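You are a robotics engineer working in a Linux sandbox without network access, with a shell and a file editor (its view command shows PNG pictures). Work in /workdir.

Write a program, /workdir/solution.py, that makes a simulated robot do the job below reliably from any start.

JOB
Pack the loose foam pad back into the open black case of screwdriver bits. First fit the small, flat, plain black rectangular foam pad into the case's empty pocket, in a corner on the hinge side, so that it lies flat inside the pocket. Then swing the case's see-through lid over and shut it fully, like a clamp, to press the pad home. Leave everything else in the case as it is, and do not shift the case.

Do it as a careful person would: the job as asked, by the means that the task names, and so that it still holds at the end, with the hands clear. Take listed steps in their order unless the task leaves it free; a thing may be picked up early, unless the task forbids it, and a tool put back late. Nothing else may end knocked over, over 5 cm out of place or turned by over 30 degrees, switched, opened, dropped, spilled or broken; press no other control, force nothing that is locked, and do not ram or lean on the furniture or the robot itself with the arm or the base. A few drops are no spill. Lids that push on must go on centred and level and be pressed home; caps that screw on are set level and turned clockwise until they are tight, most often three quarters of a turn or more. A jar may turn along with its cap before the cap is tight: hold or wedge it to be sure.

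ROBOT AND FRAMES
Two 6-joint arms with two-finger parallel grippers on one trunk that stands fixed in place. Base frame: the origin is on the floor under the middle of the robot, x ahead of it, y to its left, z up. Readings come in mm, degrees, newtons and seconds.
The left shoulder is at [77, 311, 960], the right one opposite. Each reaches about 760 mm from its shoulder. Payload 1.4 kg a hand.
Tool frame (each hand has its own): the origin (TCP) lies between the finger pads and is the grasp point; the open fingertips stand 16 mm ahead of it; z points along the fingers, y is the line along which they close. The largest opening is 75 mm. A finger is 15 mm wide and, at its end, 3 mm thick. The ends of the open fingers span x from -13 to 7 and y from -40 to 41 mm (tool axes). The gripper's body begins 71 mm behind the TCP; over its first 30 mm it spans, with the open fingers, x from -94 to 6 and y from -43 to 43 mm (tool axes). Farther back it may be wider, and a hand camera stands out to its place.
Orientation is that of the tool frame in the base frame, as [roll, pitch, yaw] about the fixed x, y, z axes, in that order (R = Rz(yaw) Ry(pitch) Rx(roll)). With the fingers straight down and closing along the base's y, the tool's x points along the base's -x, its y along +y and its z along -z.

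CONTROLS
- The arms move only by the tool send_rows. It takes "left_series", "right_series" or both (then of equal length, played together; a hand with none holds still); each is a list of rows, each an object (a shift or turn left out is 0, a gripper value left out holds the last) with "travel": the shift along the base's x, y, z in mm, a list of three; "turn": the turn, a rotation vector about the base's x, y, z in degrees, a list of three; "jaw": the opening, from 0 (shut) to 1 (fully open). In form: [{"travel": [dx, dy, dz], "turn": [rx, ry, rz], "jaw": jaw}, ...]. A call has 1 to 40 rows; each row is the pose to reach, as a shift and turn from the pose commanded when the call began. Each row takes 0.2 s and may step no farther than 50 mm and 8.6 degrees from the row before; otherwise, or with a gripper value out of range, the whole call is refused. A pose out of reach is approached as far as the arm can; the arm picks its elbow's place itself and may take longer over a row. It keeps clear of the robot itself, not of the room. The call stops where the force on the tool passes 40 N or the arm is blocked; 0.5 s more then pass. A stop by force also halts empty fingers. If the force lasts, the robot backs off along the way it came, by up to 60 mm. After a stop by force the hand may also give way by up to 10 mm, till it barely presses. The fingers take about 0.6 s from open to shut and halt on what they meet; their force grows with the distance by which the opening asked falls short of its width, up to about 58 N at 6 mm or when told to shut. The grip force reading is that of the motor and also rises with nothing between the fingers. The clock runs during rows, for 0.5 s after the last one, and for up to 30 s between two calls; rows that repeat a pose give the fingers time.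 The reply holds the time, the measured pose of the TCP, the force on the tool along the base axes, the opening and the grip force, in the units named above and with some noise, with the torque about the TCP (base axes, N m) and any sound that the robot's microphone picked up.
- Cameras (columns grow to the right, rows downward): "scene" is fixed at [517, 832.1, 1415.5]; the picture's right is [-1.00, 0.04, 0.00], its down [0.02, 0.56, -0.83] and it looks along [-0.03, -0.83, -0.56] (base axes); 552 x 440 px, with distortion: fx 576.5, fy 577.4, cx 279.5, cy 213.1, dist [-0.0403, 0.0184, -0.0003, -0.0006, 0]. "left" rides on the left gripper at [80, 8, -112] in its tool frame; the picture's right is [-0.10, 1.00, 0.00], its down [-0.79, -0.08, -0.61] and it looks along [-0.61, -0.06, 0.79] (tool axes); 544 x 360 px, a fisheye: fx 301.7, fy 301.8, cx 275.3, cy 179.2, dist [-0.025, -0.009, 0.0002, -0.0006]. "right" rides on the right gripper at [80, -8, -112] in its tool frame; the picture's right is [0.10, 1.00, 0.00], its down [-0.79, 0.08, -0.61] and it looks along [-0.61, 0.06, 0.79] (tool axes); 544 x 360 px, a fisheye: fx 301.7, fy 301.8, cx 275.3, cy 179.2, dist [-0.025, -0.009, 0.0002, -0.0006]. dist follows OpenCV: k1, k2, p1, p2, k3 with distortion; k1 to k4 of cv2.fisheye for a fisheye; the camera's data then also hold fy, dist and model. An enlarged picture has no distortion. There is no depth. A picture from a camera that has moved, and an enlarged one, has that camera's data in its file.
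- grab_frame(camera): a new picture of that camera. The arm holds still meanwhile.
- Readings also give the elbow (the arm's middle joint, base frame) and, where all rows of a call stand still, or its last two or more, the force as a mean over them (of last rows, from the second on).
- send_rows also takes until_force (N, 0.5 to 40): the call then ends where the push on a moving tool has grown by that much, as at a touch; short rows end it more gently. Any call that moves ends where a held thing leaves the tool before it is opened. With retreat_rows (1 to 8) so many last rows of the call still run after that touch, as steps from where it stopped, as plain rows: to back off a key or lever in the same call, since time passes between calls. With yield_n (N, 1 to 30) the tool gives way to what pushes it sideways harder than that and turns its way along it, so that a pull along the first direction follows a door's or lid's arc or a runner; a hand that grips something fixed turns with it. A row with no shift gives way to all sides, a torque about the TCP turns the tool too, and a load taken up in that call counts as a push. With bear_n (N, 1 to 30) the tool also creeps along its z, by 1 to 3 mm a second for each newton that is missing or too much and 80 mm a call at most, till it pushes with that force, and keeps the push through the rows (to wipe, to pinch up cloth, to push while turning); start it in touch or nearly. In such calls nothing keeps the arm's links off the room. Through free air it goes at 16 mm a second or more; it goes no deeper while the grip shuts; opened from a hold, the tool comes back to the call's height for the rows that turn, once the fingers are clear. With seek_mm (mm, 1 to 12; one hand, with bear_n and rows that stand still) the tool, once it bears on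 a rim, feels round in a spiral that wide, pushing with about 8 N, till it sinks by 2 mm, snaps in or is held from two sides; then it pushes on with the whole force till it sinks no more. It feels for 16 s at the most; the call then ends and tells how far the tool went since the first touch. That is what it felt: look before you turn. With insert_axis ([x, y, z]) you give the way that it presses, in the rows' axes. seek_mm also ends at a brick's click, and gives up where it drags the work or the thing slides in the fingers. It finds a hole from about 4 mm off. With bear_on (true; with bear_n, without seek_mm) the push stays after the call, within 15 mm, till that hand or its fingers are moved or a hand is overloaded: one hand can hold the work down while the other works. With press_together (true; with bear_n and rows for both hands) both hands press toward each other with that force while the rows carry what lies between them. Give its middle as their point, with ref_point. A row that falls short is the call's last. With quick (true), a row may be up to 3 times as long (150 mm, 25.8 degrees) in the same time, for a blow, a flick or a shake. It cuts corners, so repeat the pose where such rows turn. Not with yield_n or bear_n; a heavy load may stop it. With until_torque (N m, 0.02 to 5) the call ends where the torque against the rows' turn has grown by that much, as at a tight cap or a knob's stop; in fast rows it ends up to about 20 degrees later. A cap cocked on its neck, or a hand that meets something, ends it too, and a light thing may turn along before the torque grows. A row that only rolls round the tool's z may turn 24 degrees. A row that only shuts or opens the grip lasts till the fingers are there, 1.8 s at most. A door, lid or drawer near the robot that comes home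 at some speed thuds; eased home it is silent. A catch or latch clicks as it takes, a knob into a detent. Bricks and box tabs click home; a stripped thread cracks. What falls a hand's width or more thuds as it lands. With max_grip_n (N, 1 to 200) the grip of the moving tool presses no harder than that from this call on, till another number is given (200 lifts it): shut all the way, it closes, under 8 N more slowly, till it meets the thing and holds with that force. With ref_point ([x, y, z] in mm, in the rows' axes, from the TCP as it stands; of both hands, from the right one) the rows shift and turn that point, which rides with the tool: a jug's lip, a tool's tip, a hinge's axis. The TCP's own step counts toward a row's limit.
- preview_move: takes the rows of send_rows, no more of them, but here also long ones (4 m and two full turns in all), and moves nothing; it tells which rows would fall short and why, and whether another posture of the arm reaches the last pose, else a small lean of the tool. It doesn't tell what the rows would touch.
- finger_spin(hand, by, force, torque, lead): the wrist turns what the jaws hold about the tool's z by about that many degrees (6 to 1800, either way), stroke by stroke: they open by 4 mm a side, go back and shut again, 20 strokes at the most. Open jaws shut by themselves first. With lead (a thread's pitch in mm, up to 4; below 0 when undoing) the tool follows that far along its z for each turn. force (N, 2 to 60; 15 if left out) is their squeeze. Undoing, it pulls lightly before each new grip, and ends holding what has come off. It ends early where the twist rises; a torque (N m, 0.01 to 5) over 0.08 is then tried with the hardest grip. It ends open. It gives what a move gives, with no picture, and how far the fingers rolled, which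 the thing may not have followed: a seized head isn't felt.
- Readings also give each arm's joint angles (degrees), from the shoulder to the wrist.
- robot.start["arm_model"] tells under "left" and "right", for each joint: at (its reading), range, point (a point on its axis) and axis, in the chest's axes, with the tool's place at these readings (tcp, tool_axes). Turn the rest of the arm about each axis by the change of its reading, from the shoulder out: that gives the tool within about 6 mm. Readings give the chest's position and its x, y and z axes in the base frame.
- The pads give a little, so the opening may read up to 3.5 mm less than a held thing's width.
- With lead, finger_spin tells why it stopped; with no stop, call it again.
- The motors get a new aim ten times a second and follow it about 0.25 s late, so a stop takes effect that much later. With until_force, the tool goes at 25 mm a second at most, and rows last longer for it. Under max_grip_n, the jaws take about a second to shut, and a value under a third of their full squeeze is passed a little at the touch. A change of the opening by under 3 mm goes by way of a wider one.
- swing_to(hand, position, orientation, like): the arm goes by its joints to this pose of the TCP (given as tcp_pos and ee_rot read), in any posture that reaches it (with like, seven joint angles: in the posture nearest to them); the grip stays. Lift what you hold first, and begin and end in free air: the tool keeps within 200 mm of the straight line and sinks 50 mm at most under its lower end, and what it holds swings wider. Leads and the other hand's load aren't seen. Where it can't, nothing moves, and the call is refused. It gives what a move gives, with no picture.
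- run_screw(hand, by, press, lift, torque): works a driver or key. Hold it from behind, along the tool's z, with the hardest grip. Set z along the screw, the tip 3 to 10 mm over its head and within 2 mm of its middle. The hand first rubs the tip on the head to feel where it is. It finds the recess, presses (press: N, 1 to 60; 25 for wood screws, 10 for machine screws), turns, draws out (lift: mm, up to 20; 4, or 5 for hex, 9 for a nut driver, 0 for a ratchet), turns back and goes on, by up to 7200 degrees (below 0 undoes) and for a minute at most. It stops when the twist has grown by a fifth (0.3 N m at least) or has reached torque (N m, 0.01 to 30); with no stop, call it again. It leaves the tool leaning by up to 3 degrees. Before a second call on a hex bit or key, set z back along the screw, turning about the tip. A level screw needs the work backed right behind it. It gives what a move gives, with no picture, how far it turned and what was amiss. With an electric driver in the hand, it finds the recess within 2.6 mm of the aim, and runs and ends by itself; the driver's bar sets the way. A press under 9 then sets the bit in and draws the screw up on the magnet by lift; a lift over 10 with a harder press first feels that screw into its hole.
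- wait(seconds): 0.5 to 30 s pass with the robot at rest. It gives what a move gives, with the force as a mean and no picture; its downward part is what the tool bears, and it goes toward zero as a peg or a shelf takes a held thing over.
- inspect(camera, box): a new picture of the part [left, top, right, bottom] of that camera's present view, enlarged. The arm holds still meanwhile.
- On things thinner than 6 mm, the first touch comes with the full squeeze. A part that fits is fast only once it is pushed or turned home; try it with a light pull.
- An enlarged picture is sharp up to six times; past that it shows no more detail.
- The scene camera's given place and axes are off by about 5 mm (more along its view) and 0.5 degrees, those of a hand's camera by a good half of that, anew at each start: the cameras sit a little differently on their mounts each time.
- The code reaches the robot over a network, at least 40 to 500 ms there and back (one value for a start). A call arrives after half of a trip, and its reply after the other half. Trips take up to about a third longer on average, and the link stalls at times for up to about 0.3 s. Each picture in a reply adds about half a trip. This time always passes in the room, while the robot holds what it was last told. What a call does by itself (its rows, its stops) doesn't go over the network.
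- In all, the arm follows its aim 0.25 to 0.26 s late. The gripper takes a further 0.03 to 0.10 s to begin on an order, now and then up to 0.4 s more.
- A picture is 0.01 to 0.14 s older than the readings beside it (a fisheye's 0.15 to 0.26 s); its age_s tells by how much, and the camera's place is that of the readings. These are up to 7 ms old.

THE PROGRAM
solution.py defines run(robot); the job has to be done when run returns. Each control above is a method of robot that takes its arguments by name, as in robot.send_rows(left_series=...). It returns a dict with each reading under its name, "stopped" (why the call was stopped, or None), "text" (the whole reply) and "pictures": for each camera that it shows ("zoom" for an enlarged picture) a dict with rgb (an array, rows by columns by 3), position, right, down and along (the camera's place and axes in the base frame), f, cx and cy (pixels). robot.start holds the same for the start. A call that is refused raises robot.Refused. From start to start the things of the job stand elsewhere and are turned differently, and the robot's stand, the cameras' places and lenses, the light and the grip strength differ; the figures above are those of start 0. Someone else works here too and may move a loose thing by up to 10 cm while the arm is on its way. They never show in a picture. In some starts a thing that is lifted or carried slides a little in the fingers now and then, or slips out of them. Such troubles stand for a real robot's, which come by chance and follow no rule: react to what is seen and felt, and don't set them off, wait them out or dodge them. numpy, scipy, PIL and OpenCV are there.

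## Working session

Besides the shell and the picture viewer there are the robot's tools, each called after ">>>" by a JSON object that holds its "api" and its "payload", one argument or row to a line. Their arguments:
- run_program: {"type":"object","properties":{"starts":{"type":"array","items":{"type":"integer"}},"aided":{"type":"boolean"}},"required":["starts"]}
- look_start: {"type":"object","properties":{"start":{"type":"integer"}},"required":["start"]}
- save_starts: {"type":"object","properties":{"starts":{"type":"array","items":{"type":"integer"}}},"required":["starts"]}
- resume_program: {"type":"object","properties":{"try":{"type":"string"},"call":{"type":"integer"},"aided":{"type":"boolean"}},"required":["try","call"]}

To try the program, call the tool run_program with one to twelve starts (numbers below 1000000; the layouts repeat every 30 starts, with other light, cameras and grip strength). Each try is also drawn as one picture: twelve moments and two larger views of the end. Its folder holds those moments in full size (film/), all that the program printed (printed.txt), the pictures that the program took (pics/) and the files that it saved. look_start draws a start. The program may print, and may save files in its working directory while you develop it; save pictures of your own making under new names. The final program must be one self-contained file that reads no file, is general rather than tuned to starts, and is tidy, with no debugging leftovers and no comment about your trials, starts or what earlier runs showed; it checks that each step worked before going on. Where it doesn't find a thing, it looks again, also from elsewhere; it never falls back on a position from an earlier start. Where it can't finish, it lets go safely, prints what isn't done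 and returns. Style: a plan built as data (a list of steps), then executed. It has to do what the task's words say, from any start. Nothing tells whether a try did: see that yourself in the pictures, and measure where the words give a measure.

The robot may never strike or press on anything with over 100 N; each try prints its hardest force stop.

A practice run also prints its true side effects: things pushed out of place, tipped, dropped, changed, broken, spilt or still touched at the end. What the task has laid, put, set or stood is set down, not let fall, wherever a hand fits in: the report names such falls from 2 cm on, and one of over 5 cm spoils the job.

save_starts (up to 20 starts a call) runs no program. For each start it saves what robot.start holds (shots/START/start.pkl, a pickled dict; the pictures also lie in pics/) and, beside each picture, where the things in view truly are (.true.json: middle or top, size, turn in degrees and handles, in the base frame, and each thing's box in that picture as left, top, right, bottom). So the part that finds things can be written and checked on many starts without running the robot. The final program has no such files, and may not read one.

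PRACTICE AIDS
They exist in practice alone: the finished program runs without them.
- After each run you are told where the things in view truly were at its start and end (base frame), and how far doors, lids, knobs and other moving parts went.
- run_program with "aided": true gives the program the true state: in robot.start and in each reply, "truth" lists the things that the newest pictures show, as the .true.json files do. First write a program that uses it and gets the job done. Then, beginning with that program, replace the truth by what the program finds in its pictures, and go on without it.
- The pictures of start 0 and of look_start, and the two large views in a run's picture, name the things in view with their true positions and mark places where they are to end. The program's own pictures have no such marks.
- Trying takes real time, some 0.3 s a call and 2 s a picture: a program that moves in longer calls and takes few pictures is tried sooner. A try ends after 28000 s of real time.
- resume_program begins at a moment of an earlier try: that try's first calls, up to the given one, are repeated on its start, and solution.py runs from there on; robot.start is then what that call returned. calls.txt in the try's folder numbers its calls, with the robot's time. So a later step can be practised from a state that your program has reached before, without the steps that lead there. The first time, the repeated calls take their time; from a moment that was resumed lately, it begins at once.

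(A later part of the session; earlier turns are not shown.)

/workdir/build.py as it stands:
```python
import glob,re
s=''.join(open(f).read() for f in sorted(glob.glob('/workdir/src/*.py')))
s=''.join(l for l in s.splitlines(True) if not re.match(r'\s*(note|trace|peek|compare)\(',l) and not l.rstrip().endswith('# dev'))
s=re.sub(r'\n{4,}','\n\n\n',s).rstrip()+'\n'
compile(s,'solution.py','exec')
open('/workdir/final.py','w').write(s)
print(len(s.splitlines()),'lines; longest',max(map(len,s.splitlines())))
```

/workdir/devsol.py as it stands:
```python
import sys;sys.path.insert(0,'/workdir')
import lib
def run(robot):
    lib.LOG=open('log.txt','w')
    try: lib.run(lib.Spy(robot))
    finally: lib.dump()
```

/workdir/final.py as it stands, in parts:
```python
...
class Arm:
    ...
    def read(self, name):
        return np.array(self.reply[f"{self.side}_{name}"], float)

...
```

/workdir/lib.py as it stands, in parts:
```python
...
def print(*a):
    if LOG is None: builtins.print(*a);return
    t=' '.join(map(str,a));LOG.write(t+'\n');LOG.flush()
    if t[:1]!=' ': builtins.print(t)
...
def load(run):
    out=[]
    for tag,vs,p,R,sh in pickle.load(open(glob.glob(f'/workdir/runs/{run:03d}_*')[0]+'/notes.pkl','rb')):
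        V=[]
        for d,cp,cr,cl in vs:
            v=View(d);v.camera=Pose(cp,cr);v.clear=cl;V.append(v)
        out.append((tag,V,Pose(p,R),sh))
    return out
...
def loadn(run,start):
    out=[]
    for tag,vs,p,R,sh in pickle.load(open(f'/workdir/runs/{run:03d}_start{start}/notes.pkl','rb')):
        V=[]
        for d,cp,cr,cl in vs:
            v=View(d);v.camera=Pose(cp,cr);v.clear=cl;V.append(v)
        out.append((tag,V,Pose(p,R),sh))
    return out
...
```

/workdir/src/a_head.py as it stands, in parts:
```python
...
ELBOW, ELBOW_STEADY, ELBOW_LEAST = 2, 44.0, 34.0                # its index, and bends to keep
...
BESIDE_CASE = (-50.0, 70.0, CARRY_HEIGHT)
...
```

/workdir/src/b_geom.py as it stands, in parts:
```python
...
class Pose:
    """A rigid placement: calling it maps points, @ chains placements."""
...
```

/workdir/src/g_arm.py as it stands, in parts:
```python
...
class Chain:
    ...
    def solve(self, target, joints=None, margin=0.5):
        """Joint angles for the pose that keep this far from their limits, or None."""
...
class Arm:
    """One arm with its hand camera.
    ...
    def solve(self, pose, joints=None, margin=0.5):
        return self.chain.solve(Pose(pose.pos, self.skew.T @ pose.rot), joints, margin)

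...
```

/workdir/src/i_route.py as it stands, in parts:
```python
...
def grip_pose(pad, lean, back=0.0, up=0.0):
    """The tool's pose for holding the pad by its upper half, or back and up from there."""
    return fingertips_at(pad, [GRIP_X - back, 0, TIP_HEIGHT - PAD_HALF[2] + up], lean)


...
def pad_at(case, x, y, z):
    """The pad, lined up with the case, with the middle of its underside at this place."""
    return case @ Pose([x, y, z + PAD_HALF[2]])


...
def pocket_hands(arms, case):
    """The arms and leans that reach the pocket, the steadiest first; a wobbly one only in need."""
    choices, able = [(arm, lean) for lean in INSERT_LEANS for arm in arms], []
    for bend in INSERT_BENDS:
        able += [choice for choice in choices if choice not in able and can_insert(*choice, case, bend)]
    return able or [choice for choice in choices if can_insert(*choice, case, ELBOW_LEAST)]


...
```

```bash
cd /workdir; sed -n 100,129p runs/058_start58/log.txt | cut -c1-150; python - <<'E'
from lib import *
N=loadn(58,58)
idx=[i for i,n in enumerate(N) if n[0]=='track case'][0]
print(idx,[(i,N[i][0],round(N[i][3],2)) for i in range(idx-2,idx+9)])
fs=['n%03d_0'%(idx-1),'n%03d_0'%idx,'n%03d_1'%idx,'n%03d_0'%(idx+4),'n%03d_0'%(idx+7),'n%03d_0'%(idx+6)]
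ims=[]
for f in fs:
    a=cv2.imread(f'runs/058_start58/{f}.jpg');s=min(480/a.shape[1],380/a.shape[0]);a=cv2.resize(a,None,fx=s,fy=s,interpolation=cv2.INTER_AREA)
    b=np.zeros((380,480,3),np.uint8);b[:a.shape[0],:a.shape[1]]=a;ims.append(b)
cv2.imwrite('pics/a.png',np.vstack([np.hstack(ims[:3]),np.hstack(ims[3:])]))
E
```

```text
  track pad pos [442.11  66.36 720.73] rot [0.58 0.21] hd -7.2 share 1.00
    grip along -1.1 height 5.4 cant 0.9 gap 30.2 force 13.9
    == bring the pad to the case bring
    travel right 0.0 0.0 2
  track pad pos [441.17  59.64 755.25] rot [-0.45 -3.89] hd -3.1 share 1.00
    grip along -1.1 height 4.5 cant 3.5 gap 30.2 force 13.8
  spot case pos [496.17  -6.25 714.61] rot [0.22 0.77] hd -4.4 share 0.82
    case [498.87  -4.73 715.72] skew [ 2.5  -2.45  1.67]
    == lower the pad into the pocket lower_pad
  track case pos [502.74  -1.45 717.03] rot [-0.41 -0.51] hd -2.8 share 0.15
  track case pos [494.17  -3.86 714.11] rot [0.46 1.32] hd -2.2 share 0.17
  track case pos [495.85 -12.97 714.92] rot [-1.16  0.86] hd -0.7 share 0.14
lower the pad into the pocket: the hand camera has lost the case
    == bring the pad to the case bring
    travel right 0.0 0.0 6
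  track pad pos [460.35  76.3  772.92] rot [3.63 1.3 ] hd -2.2 share 0.93
    grip along -0.7 height 5.2 cant 0.0 gap 30.2 force 14.0
  spot case pos [514.66  16.27 735.13] rot [ 2.56 -1.67] hd -2.3 share 0.70
    case [512.57  13.54 735.89] skew [ 0.03 -0.64  1.25]
    == lower the pad into the pocket lower_pad
lower the pad into the pocket: the right arm cannot reach [509.  75. 792.]
    == bring the pad to the case bring
    travel right 0.0 0.0 3
  track pad pos [465.92  85.42 776.29] rot [0.06 0.08] hd -2.6 share 0.99
    grip along -0.9 height 5.5 cant 0.0 gap 30.2 force 13.8
  spot case pos [492.07  -5.53 717.93] rot [-2.7   2.05] hd -2.4 share 0.82
    case [494.38  -2.2  715.04] skew [ 2.61 -2.83  0.82]
    == lower the pad into the pocket lower_pad
    slide -0.25
  track case pos [498.25  -2.42 713.68] rot [-0.45  0.11] hd -2.0 share 0.83Traceback (most recent call last):
  File "<stdin>", line 2, in <module>
  File "/workdir/lib.py", line 71, in loadn
    for tag,vs,p,R,sh in pickle.load(open(f'/workdir/runs/{run:03d}_start{start}/notes.pkl','rb')):
                                     ~~~~^^^^^^^^^^^^^^^^^^^^^^^^^^^^^^^^^^^^^^^^^^^^^^^^^^^^^^^^
FileNotFoundError: [Errno 2] No such file or directory: '/workdir/runs/058_start58/notes.pkl'
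```

View /workdir/pics/a.png

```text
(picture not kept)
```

```bash
cd /workdir; python - <<'E'
import cv2,numpy as np
L=[l for l in open('runs/058_start58/log.txt') if ' share ' in l]
idx=[i for i,l in enumerate(L) if 'track case' in l][0]
fs=['n%03d_0'%(idx-1),'n%03d_0'%idx,'n%03d_0'%(idx+3),'n%03d_0'%(idx+4),'n%03d_0'%(idx+7),'n%03d_0'%(idx+6)]
ims=[]
for f in fs:
    a=cv2.imread(f'runs/058_start58/{f}.jpg');s=min(480/a.shape[1],380/a.shape[0]);a=cv2.resize(a,None,fx=s,fy=s,interpolation=cv2.INTER_AREA)
    b=np.zeros((380,480,3),np.uint8);b[:a.shape[0],:a.shape[1]]=a;ims.append(b)
cv2.imwrite('pics/b.png',np.vstack([np.hstack(ims[:3]),np.hstack(ims[3:])]))
E
```

```text
(no output)
```

View /workdir/pics/b.png

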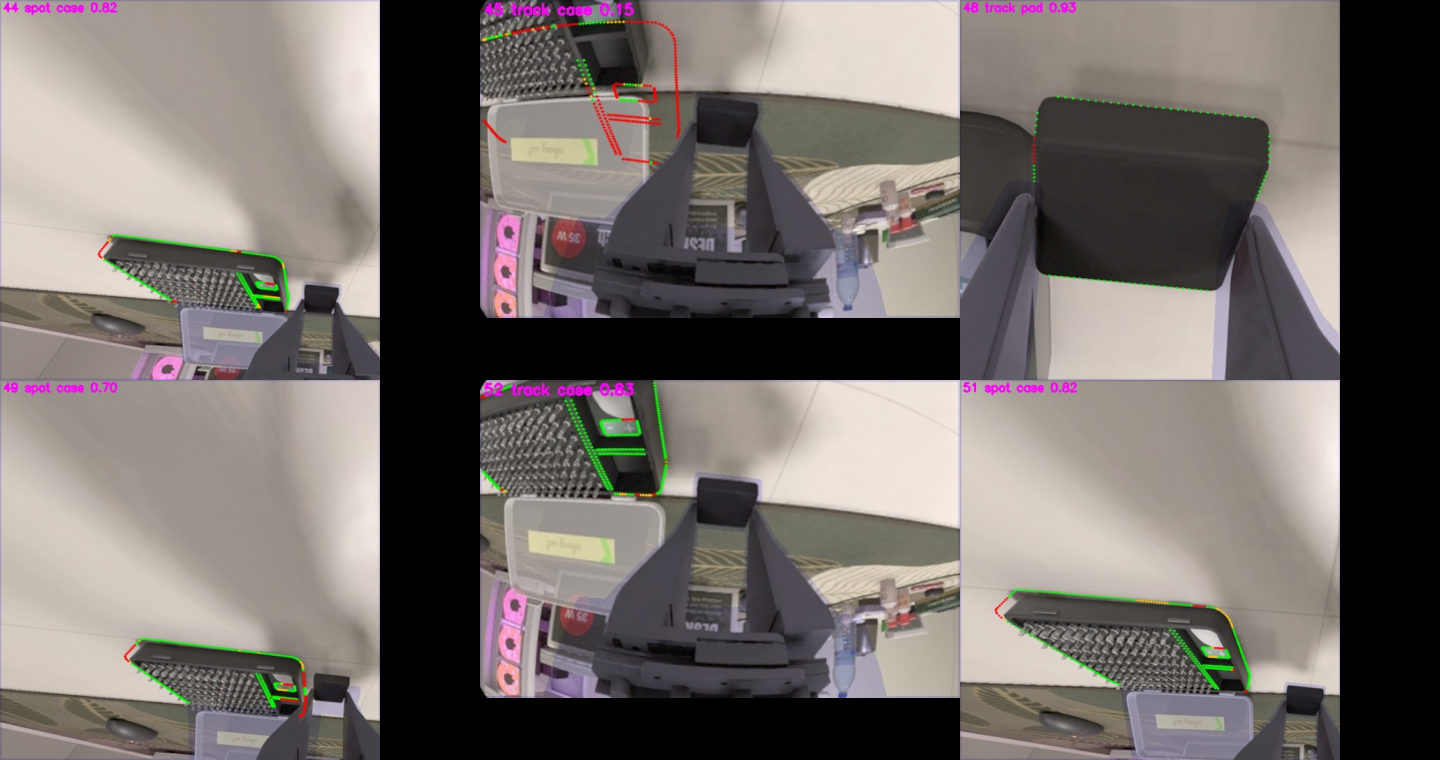

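```bash
cd /workdir; cat > t58.py <<'E'
from lib import *
st=pickle.load(open('shots/104/start.pkl','rb'))
class R: start=st
arms=[Arm(R,s) for s in('right','left')]
def bend(arm,lean,case,p):
    j=arm.solve(grip_pose(pad_at(case,*p),lean));return -1 if j is None else int(j[ELBOW])
for x,y in [(x,y) for x in(492,542,592) for y in(-90,-40,10)]+[(487,-14),(498,-2)]:
    case=Pose([x,y,720])
    print((x,y),' '.join('%s%d:%s'%(a.side[0],l,'/'.join(str(bend(a,l,case,p)) for p in(BESIDE_CASE,(-3,62,34),(0,0,22)))) for a,l in pocket_hands(arms,case)))
E
python t58.py
```

```text
(492, -90) r20:83/69/83 r23:87/75/87 r26:91/79/92 r29:95/84/96 r32:98/88/100 r35:102/92/103 r38:105/95/107 l35:92/77/54 l38:95/81/59
(492, -40) r23:74/59/77 r26:78/65/82 r29:82/70/86 r32:86/75/90 r35:89/79/94 l35:104/90/73 r38:92/83/98 l38:107/94/77 r20:69/53/72 l29:97/82/64 l32:100/86/69 l23:90/73/52 l26:93/78/58
(492, 10) l26:103/89/74 l29:107/93/79 l32:110/97/83 r35:74/62/82 l35:114/101/87 r38:77/67/86 l38:117/104/91 l20:96/80/64 l23:100/84/69 r29:65/51/73 r32:70/57/78 r23:55/33/63 r26:60/43/68
(542, -90) r26:76/60/75 r29:81/66/80 r32:85/72/84 r35:89/77/89 r38:93/81/93 r20:66/45/63 r23:71/53/69
(542, -40) r35:76/62/79 r38:80/67/83 r29:67/49/69 r32:71/56/74 r23:55/25/56 r26:61/40/63 l35:91/75/55 l38:95/80/61
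(542, 10) l38:105/90/76 l32:98/82/66 l35:101/86/71 r38:63/47/70 l26:89/72/53 l29:94/77/60 r32:52/24/60 r35:58/39/65
(592, -90) r38:78/62/76 r32:68/48/65 r35:74/56/71 r29:63/38/58
(592, -40) r38:64/44/65 r35:58/33/59
(592, 10) l38:91/73/56
(487, -14) r29:75/63/81 l29:104/90/74 r32:79/68/86 l32:107/94/78 r35:83/73/89 l35:110/97/82 r38:86/77/93 l38:113/101/86 r23:67/51/72 l23:96/81/64 r26:71/57/77 l26:100/85/69 r20:61/43/67 l20:93/76/58
(498, -2) l29:103/89/74 r32:72/60/79 l32:107/93/78 r35:76/65/83 l35:110/97/82 r38:80/70/87 l38:113/100/86 l23:96/80/63 r26:63/47/70 l26:100/85/69 r29:68/54/75 r20:52/21/58 l20:92/75/57 r23:58/38/64
```

```bash
cd /workdir; python build.py; cp final.py solution.py; rm -rf bak/src_059; cp -r src bak/src_059; grep -nE "trace\(|note\(|peek\(|compare\(|# dev|open\(|truth|FORCE_(PRESS|SECOND)" solution.py; grep -nE -A1 "TRUNK_X,|^GRIP_DEMANDS" solution.py; python -c "import ast;ast.parse(open('solution.py').read());print('ok')"
```

```text
1425 lines; longest 108
47:TRUNK_X, TRUNK_SPARE = 162.0, 22.0                              # its front, and room to keep
48-REST_PLACE = (300.0, 400.0, 985.0)
--
55:GRIP_DEMANDS = ((True, ELBOW_STEADY, TRUNK_SPARE),      # whether the grip serves for the pocket,
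56-                (False, ELBOW_STEADY, TRUNK_SPARE),     # the elbow's bend and the room to the trunk
ok
```

>>> {"api": "run_program", "payload": {
  "starts": [105,106,107,108,109,110,111,112,113,114,118,119]
}}

```text
start 105: the program ran to its end; ended at 135 s after 121 calls; force stops 0; side effects: none; picture: runs/059_start105/film.png
truly, at the start (base frame, mm): foam pad middle [552.0, 183.0, 724.0], turned -80.0 degrees; bit case pocket top [542.0, 10.0, 723.0], turned -90.0 degrees; bit case lid middle [607.0, -50.0, 778.0], turned to 123.8 degrees (shut 0.0, open 180.0); blue brush middle [370.0, 613.0, 723.0], turned -82.0 degrees; plastic spudger middle [410.0, 610.0, 722.0], turned -94.0 degrees; small opening pick middle [490.0, 11.0, 733.0], turned -90.0 degrees; bit magnetiser middle [497.0, 10.0, 727.0], turned -90.0 degrees; alcohol pad middle [490.0, 600.0, 734.0], turned -90.0 degrees; bit case middle [521.0, -60.0, 731.0], turned -90.0 degrees; power adapter middle [625.0, -50.0, 749.0], turned 0.0 degrees
truly, at the end (base frame, mm): foam pad middle [542.0, 10.0, 727.0], turned -90.0 degrees; bit case pocket top [542.0, 10.0, 723.0], turned -90.0 degrees; bit case lid middle [519.0, -50.0, 753.0], turned to -0.0 degrees (shut 0.0, open 180.0); blue brush middle [370.0, 613.0, 723.0], turned -82.0 degrees; plastic spudger middle [410.0, 610.0, 722.0], turned -94.0 degrees; alcohol pad middle [490.0, 600.0, 734.0], turned -90.0 degrees; flat bit middle [483.0, -121.0, 737.0], turned -90.0 degrees; flat bit middle [483.0, -113.0, 737.0], turned -90.0 degrees; flat bit middle [495.0, -121.0, 737.0], turned -90.0 degrees; flat bit middle [495.0, -113.0, 737.0], turned -90.0 degrees; square bit middle [483.0, -105.0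, 737.0], turned -90.0 degrees; flat bit middle [507.0, -121.0, 737.0], turned -90.0 degrees; solid state drive middle [470.0, -700.0, 727.0], turned -92.0 degrees; square bit middle [495.0, -105.0, 737.0], turned -90.0 degrees; square bit middle [483.0, -97.0, 737.0], turned -90.0 degrees; flat bit middle [507.0, -113.0, 737.0], turned -90.0 degrees
truly, parts that move: bit case lid turns from 0 (shut) to 180 (open) degrees: 123.8 at the start, -0 to 123.8 on the way, -0 at the end
grip the pad: the pad is not where it should be

start 106: the program ran to its end; ended at 141 s after 127 calls; force stops 0; side effects: none; picture: runs/059_start106/film.png
truly, at the start (base frame, mm): foam pad middle [557.0, 39.0, 724.0], turned 73.0 degrees; bit case pocket top [592.0, -90.0, 723.0], turned -90.0 degrees; bit case lid middle [657.0, -150.0, 778.0], turned to 123.8 degrees (shut 0.0, open 180.0); bit case middle [571.0, -160.0, 731.0], turned -90.0 degrees; small opening pick middle [540.0, -89.0, 733.0], turned -90.0 degrees; bit magnetiser middle [547.0, -90.0, 727.0], turned -90.0 degrees; power adapter middle [675.0, -150.0, 749.0], turned 0.0 degrees
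truly, at the end (base frame, mm): foam pad middle [592.0, -90.0, 727.0], turned 90.0 degrees; bit case pocket top [592.0, -90.0, 723.0], turned -90.0 degrees; bit case lid middle [568.0, -150.0, 753.0], turned to -0.0 degrees (shut 0.0, open 180.0); blue brush middle [420.0, 513.0, 723.0], turned -82.0 degrees; plastic spudger middle [460.0, 510.0, 722.0], turned -94.0 degrees; alcohol pad middle [540.0, 500.0, 734.0], turned -90.0 degrees; flat bit middle [533.0, -221.0, 737.0], turned -90.0 degrees; flat bit middle [533.0, -213.0, 737.0], turned -90.0 degrees; flat bit middle [545.0, -221.0, 737.0], turned -90.0 degrees; square bit middle [533.0, -205.0, 737.0], turned -90.0 degrees; flat bit middle [545.0, -213.0, 737.0], turned -90.0 degrees; square bit middle [533.0, -197.0, 737.0], turned -90.0 degrees; square bit middle [545.0, -205.0, 737.0], turned -90.0 degrees; flat bit middle [557.0, -221.0, 737.0], turned -90.0 degrees; square bit middle [533.0, -189.0, 737.0], turned -90.0 degrees; flat bit middle [557.0, -213.0, 737.0], turned -90.0 degrees
truly, parts that move: bit case lid turns from 0 (shut) to 180 (open) degrees: 123.8 at the start, -0 to 123.8 on the way, -0 at the end
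bring the pad to the case: the pad needs another grip

start 107: the program ran to its end; ended at 135 s after 107 calls; force stops 0; side effects: none; picture: runs/059_start107/film.png
truly, at the start (base frame, mm): foam pad middle [417.0, 112.0, 724.0], turned -146.0 degrees; bit case pocket top [492.0, -40.0, 723.0], turned -90.0 degrees; bit case lid middle [557.0, -100.0, 778.0], turned to 123.8 degrees (shut 0.0, open 180.0); blue brush middle [320.0, 563.0, 723.0], turned -82.0 degrees; plastic spudger middle [360.0, 560.0, 722.0], turned -94.0 degrees; alcohol pad middle [440.0, 550.0, 734.0], turned -90.0 degrees; bit case middle [471.0, -110.0, 731.0], turned -90.0 degrees; small opening pick middle [440.0, -39.0, 733.0], turned -90.0 degrees; bit magnetiser middle [447.0, -40.0, 727.0], turned -90.0 degrees; power adapter middle [575.0, -100.0, 749.0], turned 0.0 degrees; microfibre cloth middle [374.0, 748.0, 721.0]
truly, at the end (base frame, mm): foam pad middle [491.0, -41.0, 727.0], turned 90.0 degrees; bit case pocket top [492.0, -40.0, 723.0], turned -90.0 degrees; bit case lid middle [468.0, -100.0, 753.0], turned to -0.0 degrees (shut 0.0, open 180.0); blue brush middle [320.0, 563.0, 723.0], turned -82.0 degrees; plastic spudger middle [360.0, 560.0, 722.0], turned -94.0 degrees; alcohol pad middle [440.0, 550.0, 734.0], turned -90.0 degrees; flat bit middle [433.0, -171.0, 737.0], turned -90.0 degrees; flat bit middle [445.0, -171.0, 737.0], turned -90.0 degrees; flat bit middle [433.0, -163.0, 737.0], turned -90.0 degrees; flat bit middle [457.0, -171.0, 737.0], turned -90.0 degrees; flat bit middle [445.0, -163.0, 737.0], turned -90.0 degrees; square bit middle [433.0, -155.0, 737.0], turned -90.0 degrees; flat bit middle [457.0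, -163.0, 737.0], turned -90.0 degrees; square bit middle [445.0, -155.0, 737.0], turned -90.0 degrees; flat bit middle [469.0, -171.0, 737.0], turned -90.0 degrees; square bit middle [433.0, -147.0, 737.0], turned -90.0 degrees
truly, parts that move: bit case lid turns from 0 (shut) to 180 (open) degrees: 123.8 at the start, -0 to 123.8 on the way, -0 at the end
grip the pad: the pad is not where it should be

start 108: the program ran to its end; ended at 167 s after 109 calls; force stops 0; side effects: none; picture: runs/059_start108/film.png
truly, at the start (base frame, mm): foam pad middle [494.0, 279.0, 724.0], turned -30.0 degrees; bit case pocket top [542.0, 10.0, 723.0], turned -90.0 degrees; bit case lid middle [607.0, -50.0, 778.0], turned to 123.8 degrees (shut 0.0, open 180.0); small opening pick middle [490.0, 11.0, 733.0], turned -90.0 degrees; bit case middle [521.0, -60.0, 731.0], turned -90.0 degrees; bit magnetiser middle [497.0, 10.0, 727.0], turned -90.0 degrees; power adapter middle [625.0, -50.0, 749.0], turned 0.0 degrees
truly, at the end (base frame, mm): foam pad middle [542.0, 10.0, 727.0], turned -90.0 degrees; bit case pocket top [542.0, 10.0, 723.0], turned -90.0 degrees; bit case lid middle [518.0, -50.0, 753.0], turned to -0.0 degrees (shut 0.0, open 180.0); blue brush middle [370.0, 613.0, 723.0], turned -82.0 degrees; plastic spudger middle [410.0, 610.0, 722.0], turned -94.0 degrees; alcohol pad middle [490.0, 600.0, 734.0], turned -90.0 degrees; flat bit middle [483.0, -121.0, 737.0], turned -90.0 degrees; flat bit middle [483.0, -113.0, 737.0], turned -90.0 degrees; flat bit middle [495.0, -121.0, 737.0], turned -90.0 degrees; square bit middle [483.0, -105.0, 737.0], turned -90.0 degrees; flat bit middle [495.0, -113.0, 737.0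], turned -90.0 degrees; flat bit middle [507.0, -121.0, 737.0], turned -90.0 degrees; square bit middle [495.0, -105.0, 737.0], turned -90.0 degrees; square bit middle [483.0, -97.0, 737.0], turned -90.0 degrees; flat bit middle [507.0, -113.0, 737.0], turned -90.0 degrees; flat bit middle [520.0, -121.0, 737.0], turned -90.0 degrees
truly, parts that move: bit case lid turns from 0 (shut) to 180 (open) degrees: 123.8 at the start, -0 to 123.8 on the way, -0 at the end
grip the pad: the pad is not where it should be

start 109: the program ran to its end; ended at 144 s after 108 calls; force stops 0; side effects: none; picture: runs/059_start109/film.png
truly, at the start (base frame, mm): foam pad middle [478.0, 260.0, 724.0], turned 80.0 degrees; bit case pocket top [492.0, 10.0, 723.0], turned -90.0 degrees; bit case lid middle [557.0, -50.0, 778.0], turned to 123.8 degrees (shut 0.0, open 180.0); bit case middle [471.0, -60.0, 731.0], turned -90.0 degrees; small opening pick middle [440.0, 11.0, 733.0], turned -90.0 degrees; bit magnetiser middle [447.0, 10.0, 727.0], turned -90.0 degrees; power adapter middle [575.0, -50.0, 749.0], turned 0.0 degrees
truly, at the end (base frame, mm): foam pad middle [492.0, 10.0, 727.0], turned 90.0 degrees; bit case pocket top [493.0, 10.0, 723.0], turned -90.0 degrees; bit case lid middle [469.0, -50.0, 753.0], turned to -0.0 degrees (shut 0.0, open 180.0); alcohol pad middle [440.0, 600.0, 734.0], turned -90.0 degrees; flat bit middle [434.0, -121.0, 737.0], turned -90.0 degrees; flat bit middle [446.0, -121.0, 737.0], turned -90.0 degrees; flat bit middle [434.0, -113.0, 737.0], turned -90.0 degrees; flat bit middle [458.0, -121.0, 737.0], turned -90.0 degrees; flat bit middle [446.0, -113.0, 737.0], turned -90.0 degrees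; square bit middle [434.0, -105.0, 737.0], turned -90.0 degrees; flat bit middle [470.0, -121.0, 737.0], turned -90.0 degrees; flat bit middle [458.0, -113.0, 737.0], turned -90.0 degrees; square bit middle [446.0, -105.0, 737.0], turned -90.0 degrees; square bit middle [434.0, -97.0, 737.0], turned -90.0 degrees; solid state drive middle [420.0, -700.0, 727.0], turned -92.0 degrees; flat bit middle [482.0, -121.0, 737.0], turned -90.0 degrees
truly, parts that move: bit case lid turns from 0 (shut) to 180 (open) degrees: 123.8 at the start, -0 to 123.8 on the way, -0 at the end

start 110: the program ran to its end; ended at 152 s after 130 calls; force stops 0; side effects: none; picture: runs/059_start110/film.png
truly, at the start (base frame, mm): foam pad middle [544.0, 147.0, 724.0], turned -46.0 degrees; bit case pocket top [542.0, -90.0, 723.0], turned -90.0 degrees; bit case lid middle [607.0, -150.0, 778.0], turned to 123.8 degrees (shut 0.0, open 180.0); blue brush middle [370.0, 513.0, 723.0], turned -82.0 degrees; plastic spudger middle [410.0, 510.0, 722.0], turned -94.0 degrees; small opening pick middle [490.0, -89.0, 733.0], turned -90.0 degrees; bit magnetiser middle [497.0, -90.0, 727.0], turned -90.0 degrees; bit case middle [521.0, -160.0, 731.0], turned -90.0 degrees; alcohol pad middle [490.0, 500.0, 734.0], turned -90.0 degrees; power adapter middle [625.0, -150.0, 749.0], turned 0.0 degrees; microfibre cloth middle [424.0, 698.0, 721.0]
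truly, at the end (base frame, mm): foam pad middle [543.0, -90.0, 727.0], turned -90.0 degrees; bit case pocket top [544.0, -90.0, 723.0], turned -90.0 degrees; bit case lid middle [520.0, -150.0, 753.0], turned to -0.0 degrees (shut 0.0, open 180.0); blue brush middle [370.0, 513.0, 723.0], turned -82.0 degrees; plastic spudger middle [410.0, 510.0, 722.0], turned -94.0 degrees; alcohol pad middle [490.0, 500.0, 734.0], turned -90.0 degrees; flat bit middle [484.0, -220.0, 737.0], turned -90.0 degrees; flat bit middle [484.0, -212.0, 737.0], turned -90.0 degrees; flat bit middle [496.0, -220.0, 737.0], turned -90.0 degrees; square bit middle [484.0, -204.0, 737.0], turned -90.0 degrees; flat bit middle [496.0, -212.0, 737.0], turned -90.0 degrees; square bit middle [484.0, -196.0, 737.0], turned -90.0 degrees; flat bit middle [508.0, -220.0, 737.0], turned -90.0 degrees; square bit middle [496.0, -204.0, 737.0], turned -90.0 degrees; square bit middle [484.0, -188.0, 737.0], turned -90.0 degrees; flat bit middle [509.0, -212.0, 737.0], turned -90.0 degrees
truly, parts that move: bit case lid turns from 0 (shut) to 180 (open) degrees: 123.8 at the start, -0 to 123.8 on the way, -0 at the end; near controller right stick turns from -22 (shut) to 22 (open) degrees: -0 at the start, -0 to -0 on the way, -0 at the end; near controller left stick turns from -22 (shut) to 22 (open) degrees: -0 at the start, -0 to -0 on the way, -0 at the end
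bring the pad to the case: the pad needs another grip

start 111: the program ran to its end; ended at 131 s after 110 calls; force stops 0; side effects: none; picture: runs/059_start111/film.png
truly, at the start (base frame, mm): foam pad middle [471.0, -49.0, 724.0], turned -24.0 degrees; bit case pocket top [592.0, -90.0, 723.0], turned -90.0 degrees; bit case lid middle [657.0, -150.0, 778.0], turned to 123.8 degrees (shut 0.0, open 180.0); small opening pick middle [540.0, -89.0, 733.0], turned -90.0 degrees; bit magnetiser middle [547.0, -90.0, 727.0], turned -90.0 degrees; bit case middle [571.0, -160.0, 731.0], turned -90.0 degrees
truly, at the end (base frame, mm): foam pad middle [591.0, -89.0, 727.0], turned -90.0 degrees; bit case pocket top [593.0, -90.0, 723.0], turned -90.0 degrees; bit case lid middle [569.0, -150.0, 753.0], turned to -0.0 degrees (shut 0.0, open 180.0); blue brush middle [420.0, 513.0, 723.0], turned -82.0 degrees; plastic spudger middle [460.0, 510.0, 722.0], turned -94.0 degrees; alcohol pad middle [540.0, 500.0, 734.0], turned -90.0 degrees; flat bit middle [533.0, -220.0, 737.0], turned -90.0 degrees; flat bit middle [533.0, -212.0, 737.0], turned -90.0 degrees; flat bit middle [545.0, -221.0, 737.0], turned -90.0 degrees; square bit middle [533.0, -204.0, 737.0], turned -90.0 degrees; flat bit middle [545.0, -213.0, 737.0], turned -90.0 degrees; square bit middle [533.0, -196.0, 737.0], turned -90.0 degrees; square bit middle [545.0, -204.0, 737.0], turned -90.0 degrees; flat bit middle [558.0, -221.0, 737.0], turned -90.0 degrees; square bit middle [533.0, -188.0, 737.0], turned -90.0 degrees; flat bit middle [558.0, -213.0, 737.0], turned -90.0 degrees
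truly, parts that move: bit case lid turns from 0 (shut) to 180 (open) degrees: 123.8 at the start, -0 to 123.8 on the way, -0 at the end

start 112: the program ran to its end; ended at 215 s after 201 calls; force stops 0; side effects: none; picture: runs/059_start112/film.png
truly, at the start (base frame, mm): foam pad middle [423.0, 47.0, 724.0], turned -133.0 degrees; bit case pocket top [542.0, -90.0, 723.0], turned -90.0 degrees; bit case lid middle [607.0, -150.0, 778.0], turned to 123.8 degrees (shut 0.0, open 180.0); bit case middle [521.0, -160.0, 731.0], turned -90.0 degrees; small opening pick middle [490.0, -89.0, 733.0], turned -90.0 degrees; bit magnetiser middle [497.0, -90.0, 727.0], turned -90.0 degrees; power adapter middle [625.0, -150.0, 749.0], turned 0.0 degrees
truly, at the end (base frame, mm): foam pad middle [543.0, -91.0, 727.0], turned -90.0 degrees; bit case pocket top [542.0, -90.0, 723.0], turned -90.0 degrees; bit case lid middle [518.0, -150.0, 753.0], turned to -0.0 degrees (shut 0.0, open 180.0); blue brush middle [370.0, 513.0, 723.0], turned -82.0 degrees; plastic spudger middle [410.0, 510.0, 722.0], turned -94.0 degrees; alcohol pad middle [490.0, 500.0, 734.0], turned -90.0 degrees; flat bit middle [483.0, -221.0, 737.0], turned -90.0 degrees; flat bit middle [483.0, -213.0, 737.0], turned -90.0 degrees; flat bit middle [495.0, -221.0, 737.0], turned -90.0 degrees; square bit middle [483.0, -205.0, 737.0], turned -90.0 degrees; flat bit middle [495.0, -213.0, 737.0], turned -90.0 degrees; square bit middle [483.0, -197.0, 737.0], turned -90.0 degrees; flat bit middle [507.0, -221.0, 737.0], turned -90.0 degrees; square bit middle [495.0, -205.0, 737.0], turned -90.0 degrees; square bit middle [483.0, -189.0, 737.0], turned -90.0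 degrees; flat bit middle [507.0, -213.0, 737.0], turned -90.0 degrees
truly, parts that move: bit case lid turns from 0 (shut) to 180 (open) degrees: 123.8 at the start, -0 to 124 on the way, -0 at the end
lower the pad into the pocket: the pad does not enter the pocket
bring the pad to the case: the pad is not where it should be

start 113: the program ran to its end; ended at 123 s after 109 calls; force stops 0; side effects: none; picture: runs/059_start113/film.png
truly, at the start (base frame, mm): foam pad middle [444.0, 140.0, 724.0], turned 76.0 degrees; bit case pocket top [492.0, -90.0, 723.0], turned -90.0 degrees; bit case lid middle [557.0, -150.0, 778.0], turned to 123.8 degrees (shut 0.0, open 180.0); plastic spudger middle [360.0, 510.0, 722.0], turned -94.0 degrees; blue brush middle [320.0, 513.0, 723.0], turned -82.0 degrees; alcohol pad middle [440.0, 500.0, 734.0], turned -90.0 degrees; bit case middle [471.0, -160.0, 731.0], turned -90.0 degrees; small opening pick middle [440.0, -89.0, 733.0], turned -90.0 degrees; microfibre cloth middle [374.0, 698.0, 721.0]; bit magnetiser middle [447.0, -90.0, 727.0], turned -90.0 degrees; power adapter middle [575.0, -150.0, 749.0], turned 0.0 degrees; star pillow middle [613.0, 745.0, 755.0]
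truly, at the end (base frame, mm): foam pad middle [492.0, -90.0, 727.0], turned 90.0 degrees; bit case pocket top [493.0, -89.0, 723.0], turned -90.0 degrees; bit case lid middle [469.0, -149.0, 753.0], turned to -0.0 degrees (shut 0.0, open 180.0); blue brush middle [320.0, 513.0, 723.0], turned -82.0 degrees; plastic spudger middle [360.0, 510.0, 722.0], turned -94.0 degrees; alcohol pad middle [440.0, 500.0, 734.0], turned -90.0 degrees; flat bit middle [433.0, -220.0, 737.0], turned -90.0 degrees; flat bit middle [433.0, -212.0, 737.0], turned -90.0 degrees; flat bit middle [445.0, -220.0, 737.0], turned -90.0 degrees; square bit middle [433.0, -204.0, 737.0], turned -90.0 degrees; flat bit middle [445.0, -212.0, 737.0], turned -90.0 degrees; flat bit middle [457.0, -220.0, 737.0], turned -90.0 degrees; square bit middle [433.0, -196.0, 737.0], turned -90.0 degrees; square bit middle [445.0, -204.0, 737.0], turned -90.0 degrees; flat bit middle [457.0, -212.0, 737.0], turned -90.0 degrees; flat bit middle [470.0, -220.0, 737.0], turned -90.0 degrees
truly, parts that move: bit case lid turns from 0 (shut) to 180 (open) degrees: 123.8 at the start, -0 to 123.8 on the way, -0 at the end

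start 114: the program ran to its end; ended at 268 s after 243 calls; force stops 0; side effects: none; picture: runs/059_start114/film.png
truly, at the start (base frame, mm): foam pad middle [392.0, 86.0, 724.0], turned -53.0 degrees; bit case pocket top [492.0, -90.0, 723.0], turned -90.0 degrees; bit case lid middle [557.0, -150.0, 778.0], turned to 123.8 degrees (shut 0.0, open 180.0); blue brush middle [320.0, 513.0, 723.0], turned -82.0 degrees; plastic spudger middle [360.0, 510.0, 722.0], turned -94.0 degrees; alcohol pad middle [440.0, 500.0, 734.0], turned -90.0 degrees; bit case middle [471.0, -160.0, 731.0], turned -90.0 degrees; small opening pick middle [440.0, -89.0, 733.0], turned -90.0 degrees; bit magnetiser middle [447.0, -90.0, 727.0], turned -90.0 degrees; power adapter middle [575.0, -150.0, 749.0], turned 0.0 degrees; microfibre cloth middle [374.0, 698.0, 721.0]
truly, at the end (base frame, mm): foam pad middle [492.0, -90.0, 727.0], turned -90.0 degrees; bit case pocket top [492.0, -90.0, 723.0], turned -90.0 degrees; bit case lid middle [468.0, -150.0, 753.0], turned to -0.0 degrees (shut 0.0, open 180.0); blue brush middle [320.0, 513.0, 723.0], turned -82.0 degrees; plastic spudger middle [360.0, 510.0, 722.0], turned -94.0 degrees; alcohol pad middle [440.0, 500.0, 734.0], turned -90.0 degrees; flat bit middle [433.0, -221.0, 737.0], turned -90.0 degrees; flat bit middle [433.0, -213.0, 737.0], turned -90.0 degrees; flat bit middle [445.0, -221.0, 737.0], turned -90.0 degrees; square bit middle [433.0, -205.0, 737.0], turned -90.0 degrees; flat bit middle [445.0, -213.0, 737.0], turned -90.0 degrees; flat bit middle [457.0, -221.0, 737.0], turned -90.0 degrees; square bit middle [433.0, -197.0, 737.0], turned -90.0 degrees; square bit middle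 [445.0, -205.0, 737.0], turned -90.0 degrees; flat bit middle [457.0, -213.0, 737.0], turned -90.0 degrees; flat bit middle [470.0, -221.0, 737.0], turned -90.0 degrees
truly, parts that move: bit case lid turns from 0 (shut) to 180 (open) degrees: 123.8 at the start, -0 to 124 on the way, -0 at the end
grip the pad: the fingers do not hold the pad
grip the pad: the fingers do not hold the pad
grip the pad: the fingers do not hold the pad
bring the pad to the case: the pad has slipped out

start 118: the program ran to its end; ended at 103 s after 86 calls; force stops 0; side effects: none; picture: runs/059_start118/film.png
truly, at the start (base frame, mm): foam pad middle [329.0, 181.0, 724.0], turned 135.0 degrees; bit case pocket top [492.0, 10.0, 723.0], turned -90.0 degrees; bit case lid middle [557.0, -50.0, 778.0], turned to 123.8 degrees (shut 0.0, open 180.0); bit case middle [471.0, -60.0, 731.0], turned -90.0 degrees; small opening pick middle [440.0, 11.0, 733.0], turned -90.0 degrees; bit magnetiser middle [447.0, 10.0, 727.0], turned -90.0 degrees; power adapter middle [575.0, -50.0, 749.0], turned 0.0 degrees
truly, at the end (base frame, mm): foam pad middle [491.0, 11.0, 727.0], turned 90.0 degrees; bit case pocket top [493.0, 10.0, 723.0], turned -90.0 degrees; bit case lid middle [469.0, -50.0, 753.0], turned to -0.0 degrees (shut 0.0, open 180.0); plastic spudger middle [360.0, 610.0, 722.0], turned -94.0 degrees; alcohol pad middle [440.0, 600.0, 734.0], turned -90.0 degrees; flat bit middle [433.0, -121.0, 737.0], turned -90.0 degrees; flat bit middle [445.0, -121.0, 737.0], turned -90.0 degrees; flat bit middle [433.0, -113.0, 737.0], turned -90.0 degrees; flat bit middle [458.0, -121.0, 737.0], turned -90.0 degrees; flat bit middle [445.0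, -113.0, 737.0], turned -90.0 degrees; solid state drive middle [420.0, -700.0, 727.0], turned -92.0 degrees; square bit middle [433.0, -105.0, 737.0], turned -90.0 degrees; flat bit middle [470.0, -121.0, 737.0], turned -90.0 degrees; flat bit middle [458.0, -113.0, 737.0], turned -90.0 degrees; square bit middle [445.0, -105.0, 737.0], turned -90.0 degrees; square bit middle [433.0, -97.0, 737.0], turned -90.0 degrees
truly, parts that move: bit case lid turns from 0 (shut) to 180 (open) degrees: 123.8 at the start, -0 to 123.8 on the way, -0 at the end

start 119: the program ran to its end; ended at 306 s after 250 calls; force stops 0; side effects: none; picture: runs/059_start119/film.png
truly, at the start (base frame, mm): foam pad middle [395.0, 52.0, 724.0], turned 108.0 degrees; bit case pocket top [542.0, -40.0, 723.0], turned -90.0 degrees; bit case lid middle [607.0, -100.0, 778.0], turned to 123.8 degrees (shut 0.0, open 180.0); small opening pick middle [490.0, -39.0, 733.0], turned -90.0 degrees; bit magnetiser middle [497.0, -40.0, 727.0], turned -90.0 degrees; star bit middle [483.0, -107.0, 737.0], turned -90.0 degrees; star bit middle [495.0, -107.0, 737.0], turned -90.0 degrees; star bit middle [520.0, -91.0, 737.0], turned -90.0 degrees; hex bit middle [483.0, -131.0, 737.0], turned -90.0 degrees; hex bit middle [495.0, -131.0, 737.0], turned -90.0 degrees; square bit middle [483.0, -147.0, 737.0], turned -90.0 degrees; hex bit middle [520.0, -115.0, 737.0], turned -90.0 degrees; bit case middle [521.0, -110.0, 731.0], turned -90.0 degrees; flat bit middle [483.0, -171.0, 737.0], turned -90.0 degrees; flat bit middle [483.0, -163.0, 737.0], turned -90.0 degrees; square bit middle [508.0, -139.0, 737.0], turned -90.0 degrees
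truly, at the end (base frame, mm): foam pad middle [543.0, -40.0, 727.0], turned 90.0 degrees; bit case pocket top [542.0, -40.0, 723.0], turned -90.0 degrees; bit case lid middle [518.0, -100.0, 753.0], turned to -0.0 degrees (shut 0.0, open 180.0); blue brush middle [370.0, 563.0, 723.0], turned -82.0 degrees; plastic spudger middle [410.0, 560.0, 722.0], turned -94.0 degrees; alcohol pad middle [490.0, 550.0, 734.0], turned -90.0 degrees; flat bit middle [483.0, -171.0, 737.0], turned -90.0 degrees; flat bit middle [483.0, -163.0, 737.0], turned -90.0 degrees; flat bit middle [495.0, -171.0, 737.0], turned -90.0 degrees; square bit middle [483.0, -155.0, 737.0], turned -90.0 degrees; flat bit middle [495.0, -163.0, 737.0], turned -90.0 degrees; flat bit middle [507.0, -171.0, 737.0], turned -90.0 degrees; square bit middle [483.0, -147.0, 737.0], turned -90.0 degrees; square bit middle [495.0, -155.0, 737.0], turned -90.0 degrees; flat bit middle [507.0, -163.0, 737.0], turned -90.0 degrees; flat bit middle [520.0, -171.0, 737.0], turned -90.0 degrees
truly, parts that move: bit case lid turns from 0 (shut) to 180 (open) degrees: 123.8 at the start, -0 to 124 on the way, -0 at the end
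feel that the pad lies flat: the pad lies askew in the pocket
feel that the pad lies flat: the pad had fallen on the case and is back on the table
```

```bash
cd /workdir; sed -n 9,110p runs/059_start114/calls.txt | awk '{printf "%s:%s:%s ",$1,$2,substr($4,1,1)}'; echo; python - <<'E'
from PIL import Image, ImageDraw
import glob,json
d='runs/059_start114/pics/'
fs=sorted(glob.glob(d+'*.png'))
names=[f[len(d):-4] for f in fs]
# last hand picture before each return to the scene camera
pick=[]
for i,n in enumerate(names):
    if n.endswith('scene') and i>12 and not names[i-2].endswith('scene'): pick+= [names[i-2],names[i+3]]
print(pick)
W,H=400,270
im=Image.new('RGB',(W*4,H*2))
for i,n in enumerate(pick[:8]):
    a=Image.open(d+n+'.png').convert('RGB'); a.thumbnail((W,H))
    a=a.point(lambda v:int(255*(v/255)**0.7))
    im.paste(a,((i//2)*W,(i%2)*H)); ImageDraw.Draw(im).text(((i//2)*W+4,(i%2)*H+4),n,fill=(255,0,0))
im.save('pics/b.png')
E
```

```text
9:6.5:s 10:7.3:s 11:9.8:s 12:12.9:s 13:13.1:g 14:13.3:i 15:13.7:g 16:14.2:i 17:16.1:s 18:16.3:g 19:16.5:i 20:17.5:s 21:18.4:s 22:18.6:g 23:18.9:i 24:20.5:s 25:21.6:s 26:21.7:g 27:22.0:i 28:23.0:s 29:26.5:s 30:27.4:s 31:28.4:s 32:30.4:s 33:34.5:s 34:34.6:g 35:35.5:i 36:36.2:g 37:37.6:i 38:38.9:s 39:39.9:s 40:43.9:s 41:44.0:g 42:44.3:i 43:44.6:g 44:45.2:i 45:47.0:s 46:47.2:g 47:47.5:i 48:48.5:s 49:49.3:s 50:49.5:g 51:49.8:i 52:51.4:s 53:52.5:s 54:52.6:g 55:52.9:i 56:53.9:s 57:56.0:s 58:56.2:g 59:56.4:i 60:57.4:s 61:58.3:s 62:58.5:g 63:58.8:i 64:60.0:s 65:61.1:s 66:62.1:s 67:63.2:s 68:64.3:s 69:64.5:g 70:64.8:i 71:65.8:s 72:69.2:s 73:70.1:s 74:71.6:s 75:73.5:s 76:77.6:s 77:77.8:g 78:78.8:i 79:79.5:g 80:81.0:i 81:82.2:s 82:83.3:s 83:87.2:s 84:87.3:g 85:87.6:i 86:87.9:g 87:88.5:i 88:90.3:s 89:90.5:g 90:90.7:i 91:91.7:s 92:92.6:s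 93:92.8:g 94:93.0:i 95:94.6:s 96:94.8:g 97:95.1:i 98:96.1:s 99:99.9:s 100:100.7:s 101:102.0:s 102:103.9:s 103:108.0:s 104:108.2:g 105:109.2:i 106:109.9:g 107:111.4:i 108:112.7:s 109:113.7:s 110:117.7:s 
['029_right', '042_zoom', '078_right', '091_zoom', '109_right', '122_zoom', '148_right', '160_zoom', '247_right', '261_zoom']
```

View /workdir/pics/b.png

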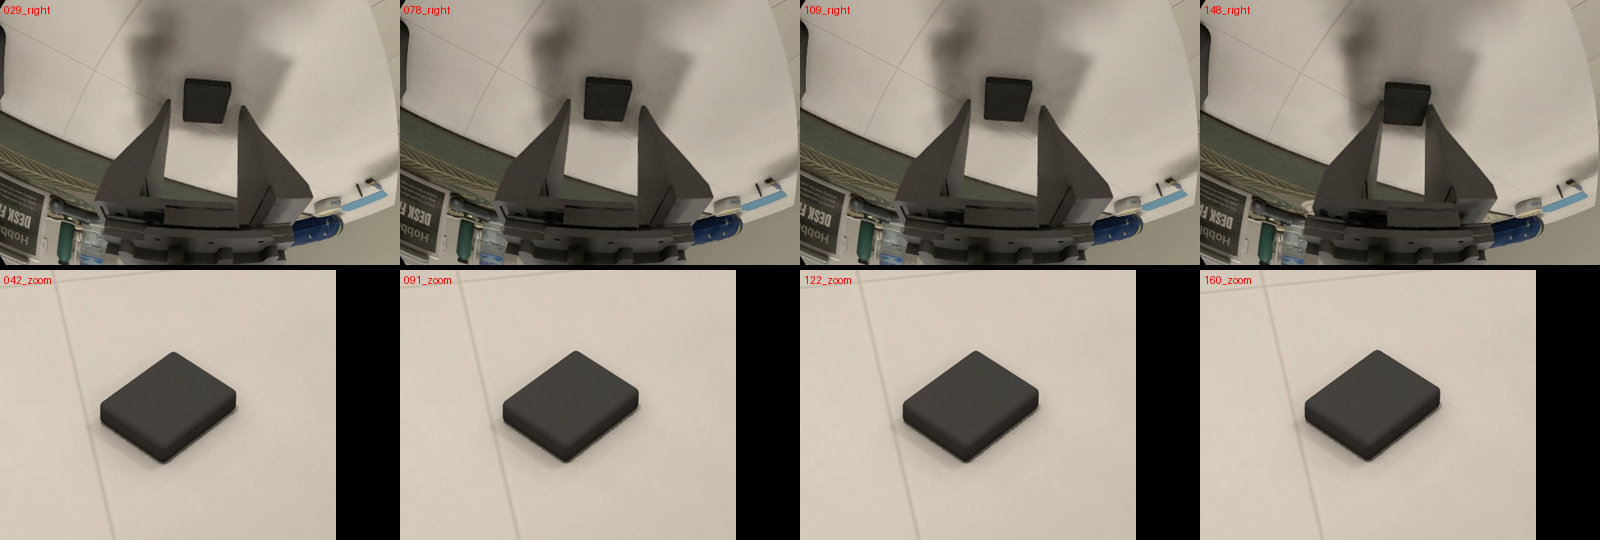

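```bash
cd /workdir; cp devsol.py solution.py
```

```text
(no output)
```

>>> {"api": "run_program", "payload": {
  "starts": [114],
  "aided": true
}}

```text
start 114: the program ran to its end; ended at 177 s after 151 calls; force stops 0; side effects: none; picture: runs/060_start114/film.png
truly, at the start (base frame, mm): foam pad middle [392.0, 86.0, 724.0], turned -53.0 degrees; bit case pocket top [492.0, -90.0, 723.0], turned -90.0 degrees; bit case lid middle [557.0, -150.0, 778.0], turned to 123.8 degrees (shut 0.0, open 180.0); blue brush middle [320.0, 513.0, 723.0], turned -82.0 degrees; plastic spudger middle [360.0, 510.0, 722.0], turned -94.0 degrees; alcohol pad middle [440.0, 500.0, 734.0], turned -90.0 degrees; bit case middle [471.0, -160.0, 731.0], turned -90.0 degrees; small opening pick middle [440.0, -89.0, 733.0], turned -90.0 degrees; bit magnetiser middle [447.0, -90.0, 727.0], turned -90.0 degrees; power adapter middle [575.0, -150.0, 749.0], turned 0.0 degrees; microfibre cloth middle [374.0, 698.0, 721.0]
truly, at the end (base frame, mm): foam pad middle [491.0, -90.0, 727.0], turned -90.0 degrees; bit case pocket top [492.0, -90.0, 723.0], turned -90.0 degrees; bit case lid middle [468.0, -150.0, 753.0], turned to -0.0 degrees (shut 0.0, open 180.0); blue brush middle [320.0, 513.0, 723.0], turned -82.0 degrees; plastic spudger middle [360.0, 510.0, 722.0], turned -94.0 degrees; alcohol pad middle [440.0, 500.0, 734.0], turned -90.0 degrees; flat bit middle [433.0, -221.0, 737.0], turned -90.0 degrees; flat bit middle [433.0, -213.0, 737.0], turned -90.0 degrees; flat bit middle [445.0, -221.0, 737.0], turned -90.0 degrees; square bit middle [433.0, -205.0, 737.0], turned -90.0 degrees; flat bit middle [445.0, -213.0, 737.0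], turned -90.0 degrees; flat bit middle [457.0, -221.0, 737.0], turned -90.0 degrees; square bit middle [433.0, -197.0, 737.0], turned -90.0 degrees; square bit middle [445.0, -205.0, 737.0], turned -90.0 degrees; flat bit middle [457.0, -213.0, 737.0], turned -90.0 degrees; flat bit middle [470.0, -221.0, 737.0], turned -90.0 degrees
truly, parts that move: bit case lid turns from 0 (shut) to 180 (open) degrees: 123.8 at the start, -0 to 124 on the way, -0 at the end
grip the pad: the fingers do not hold the pad
```

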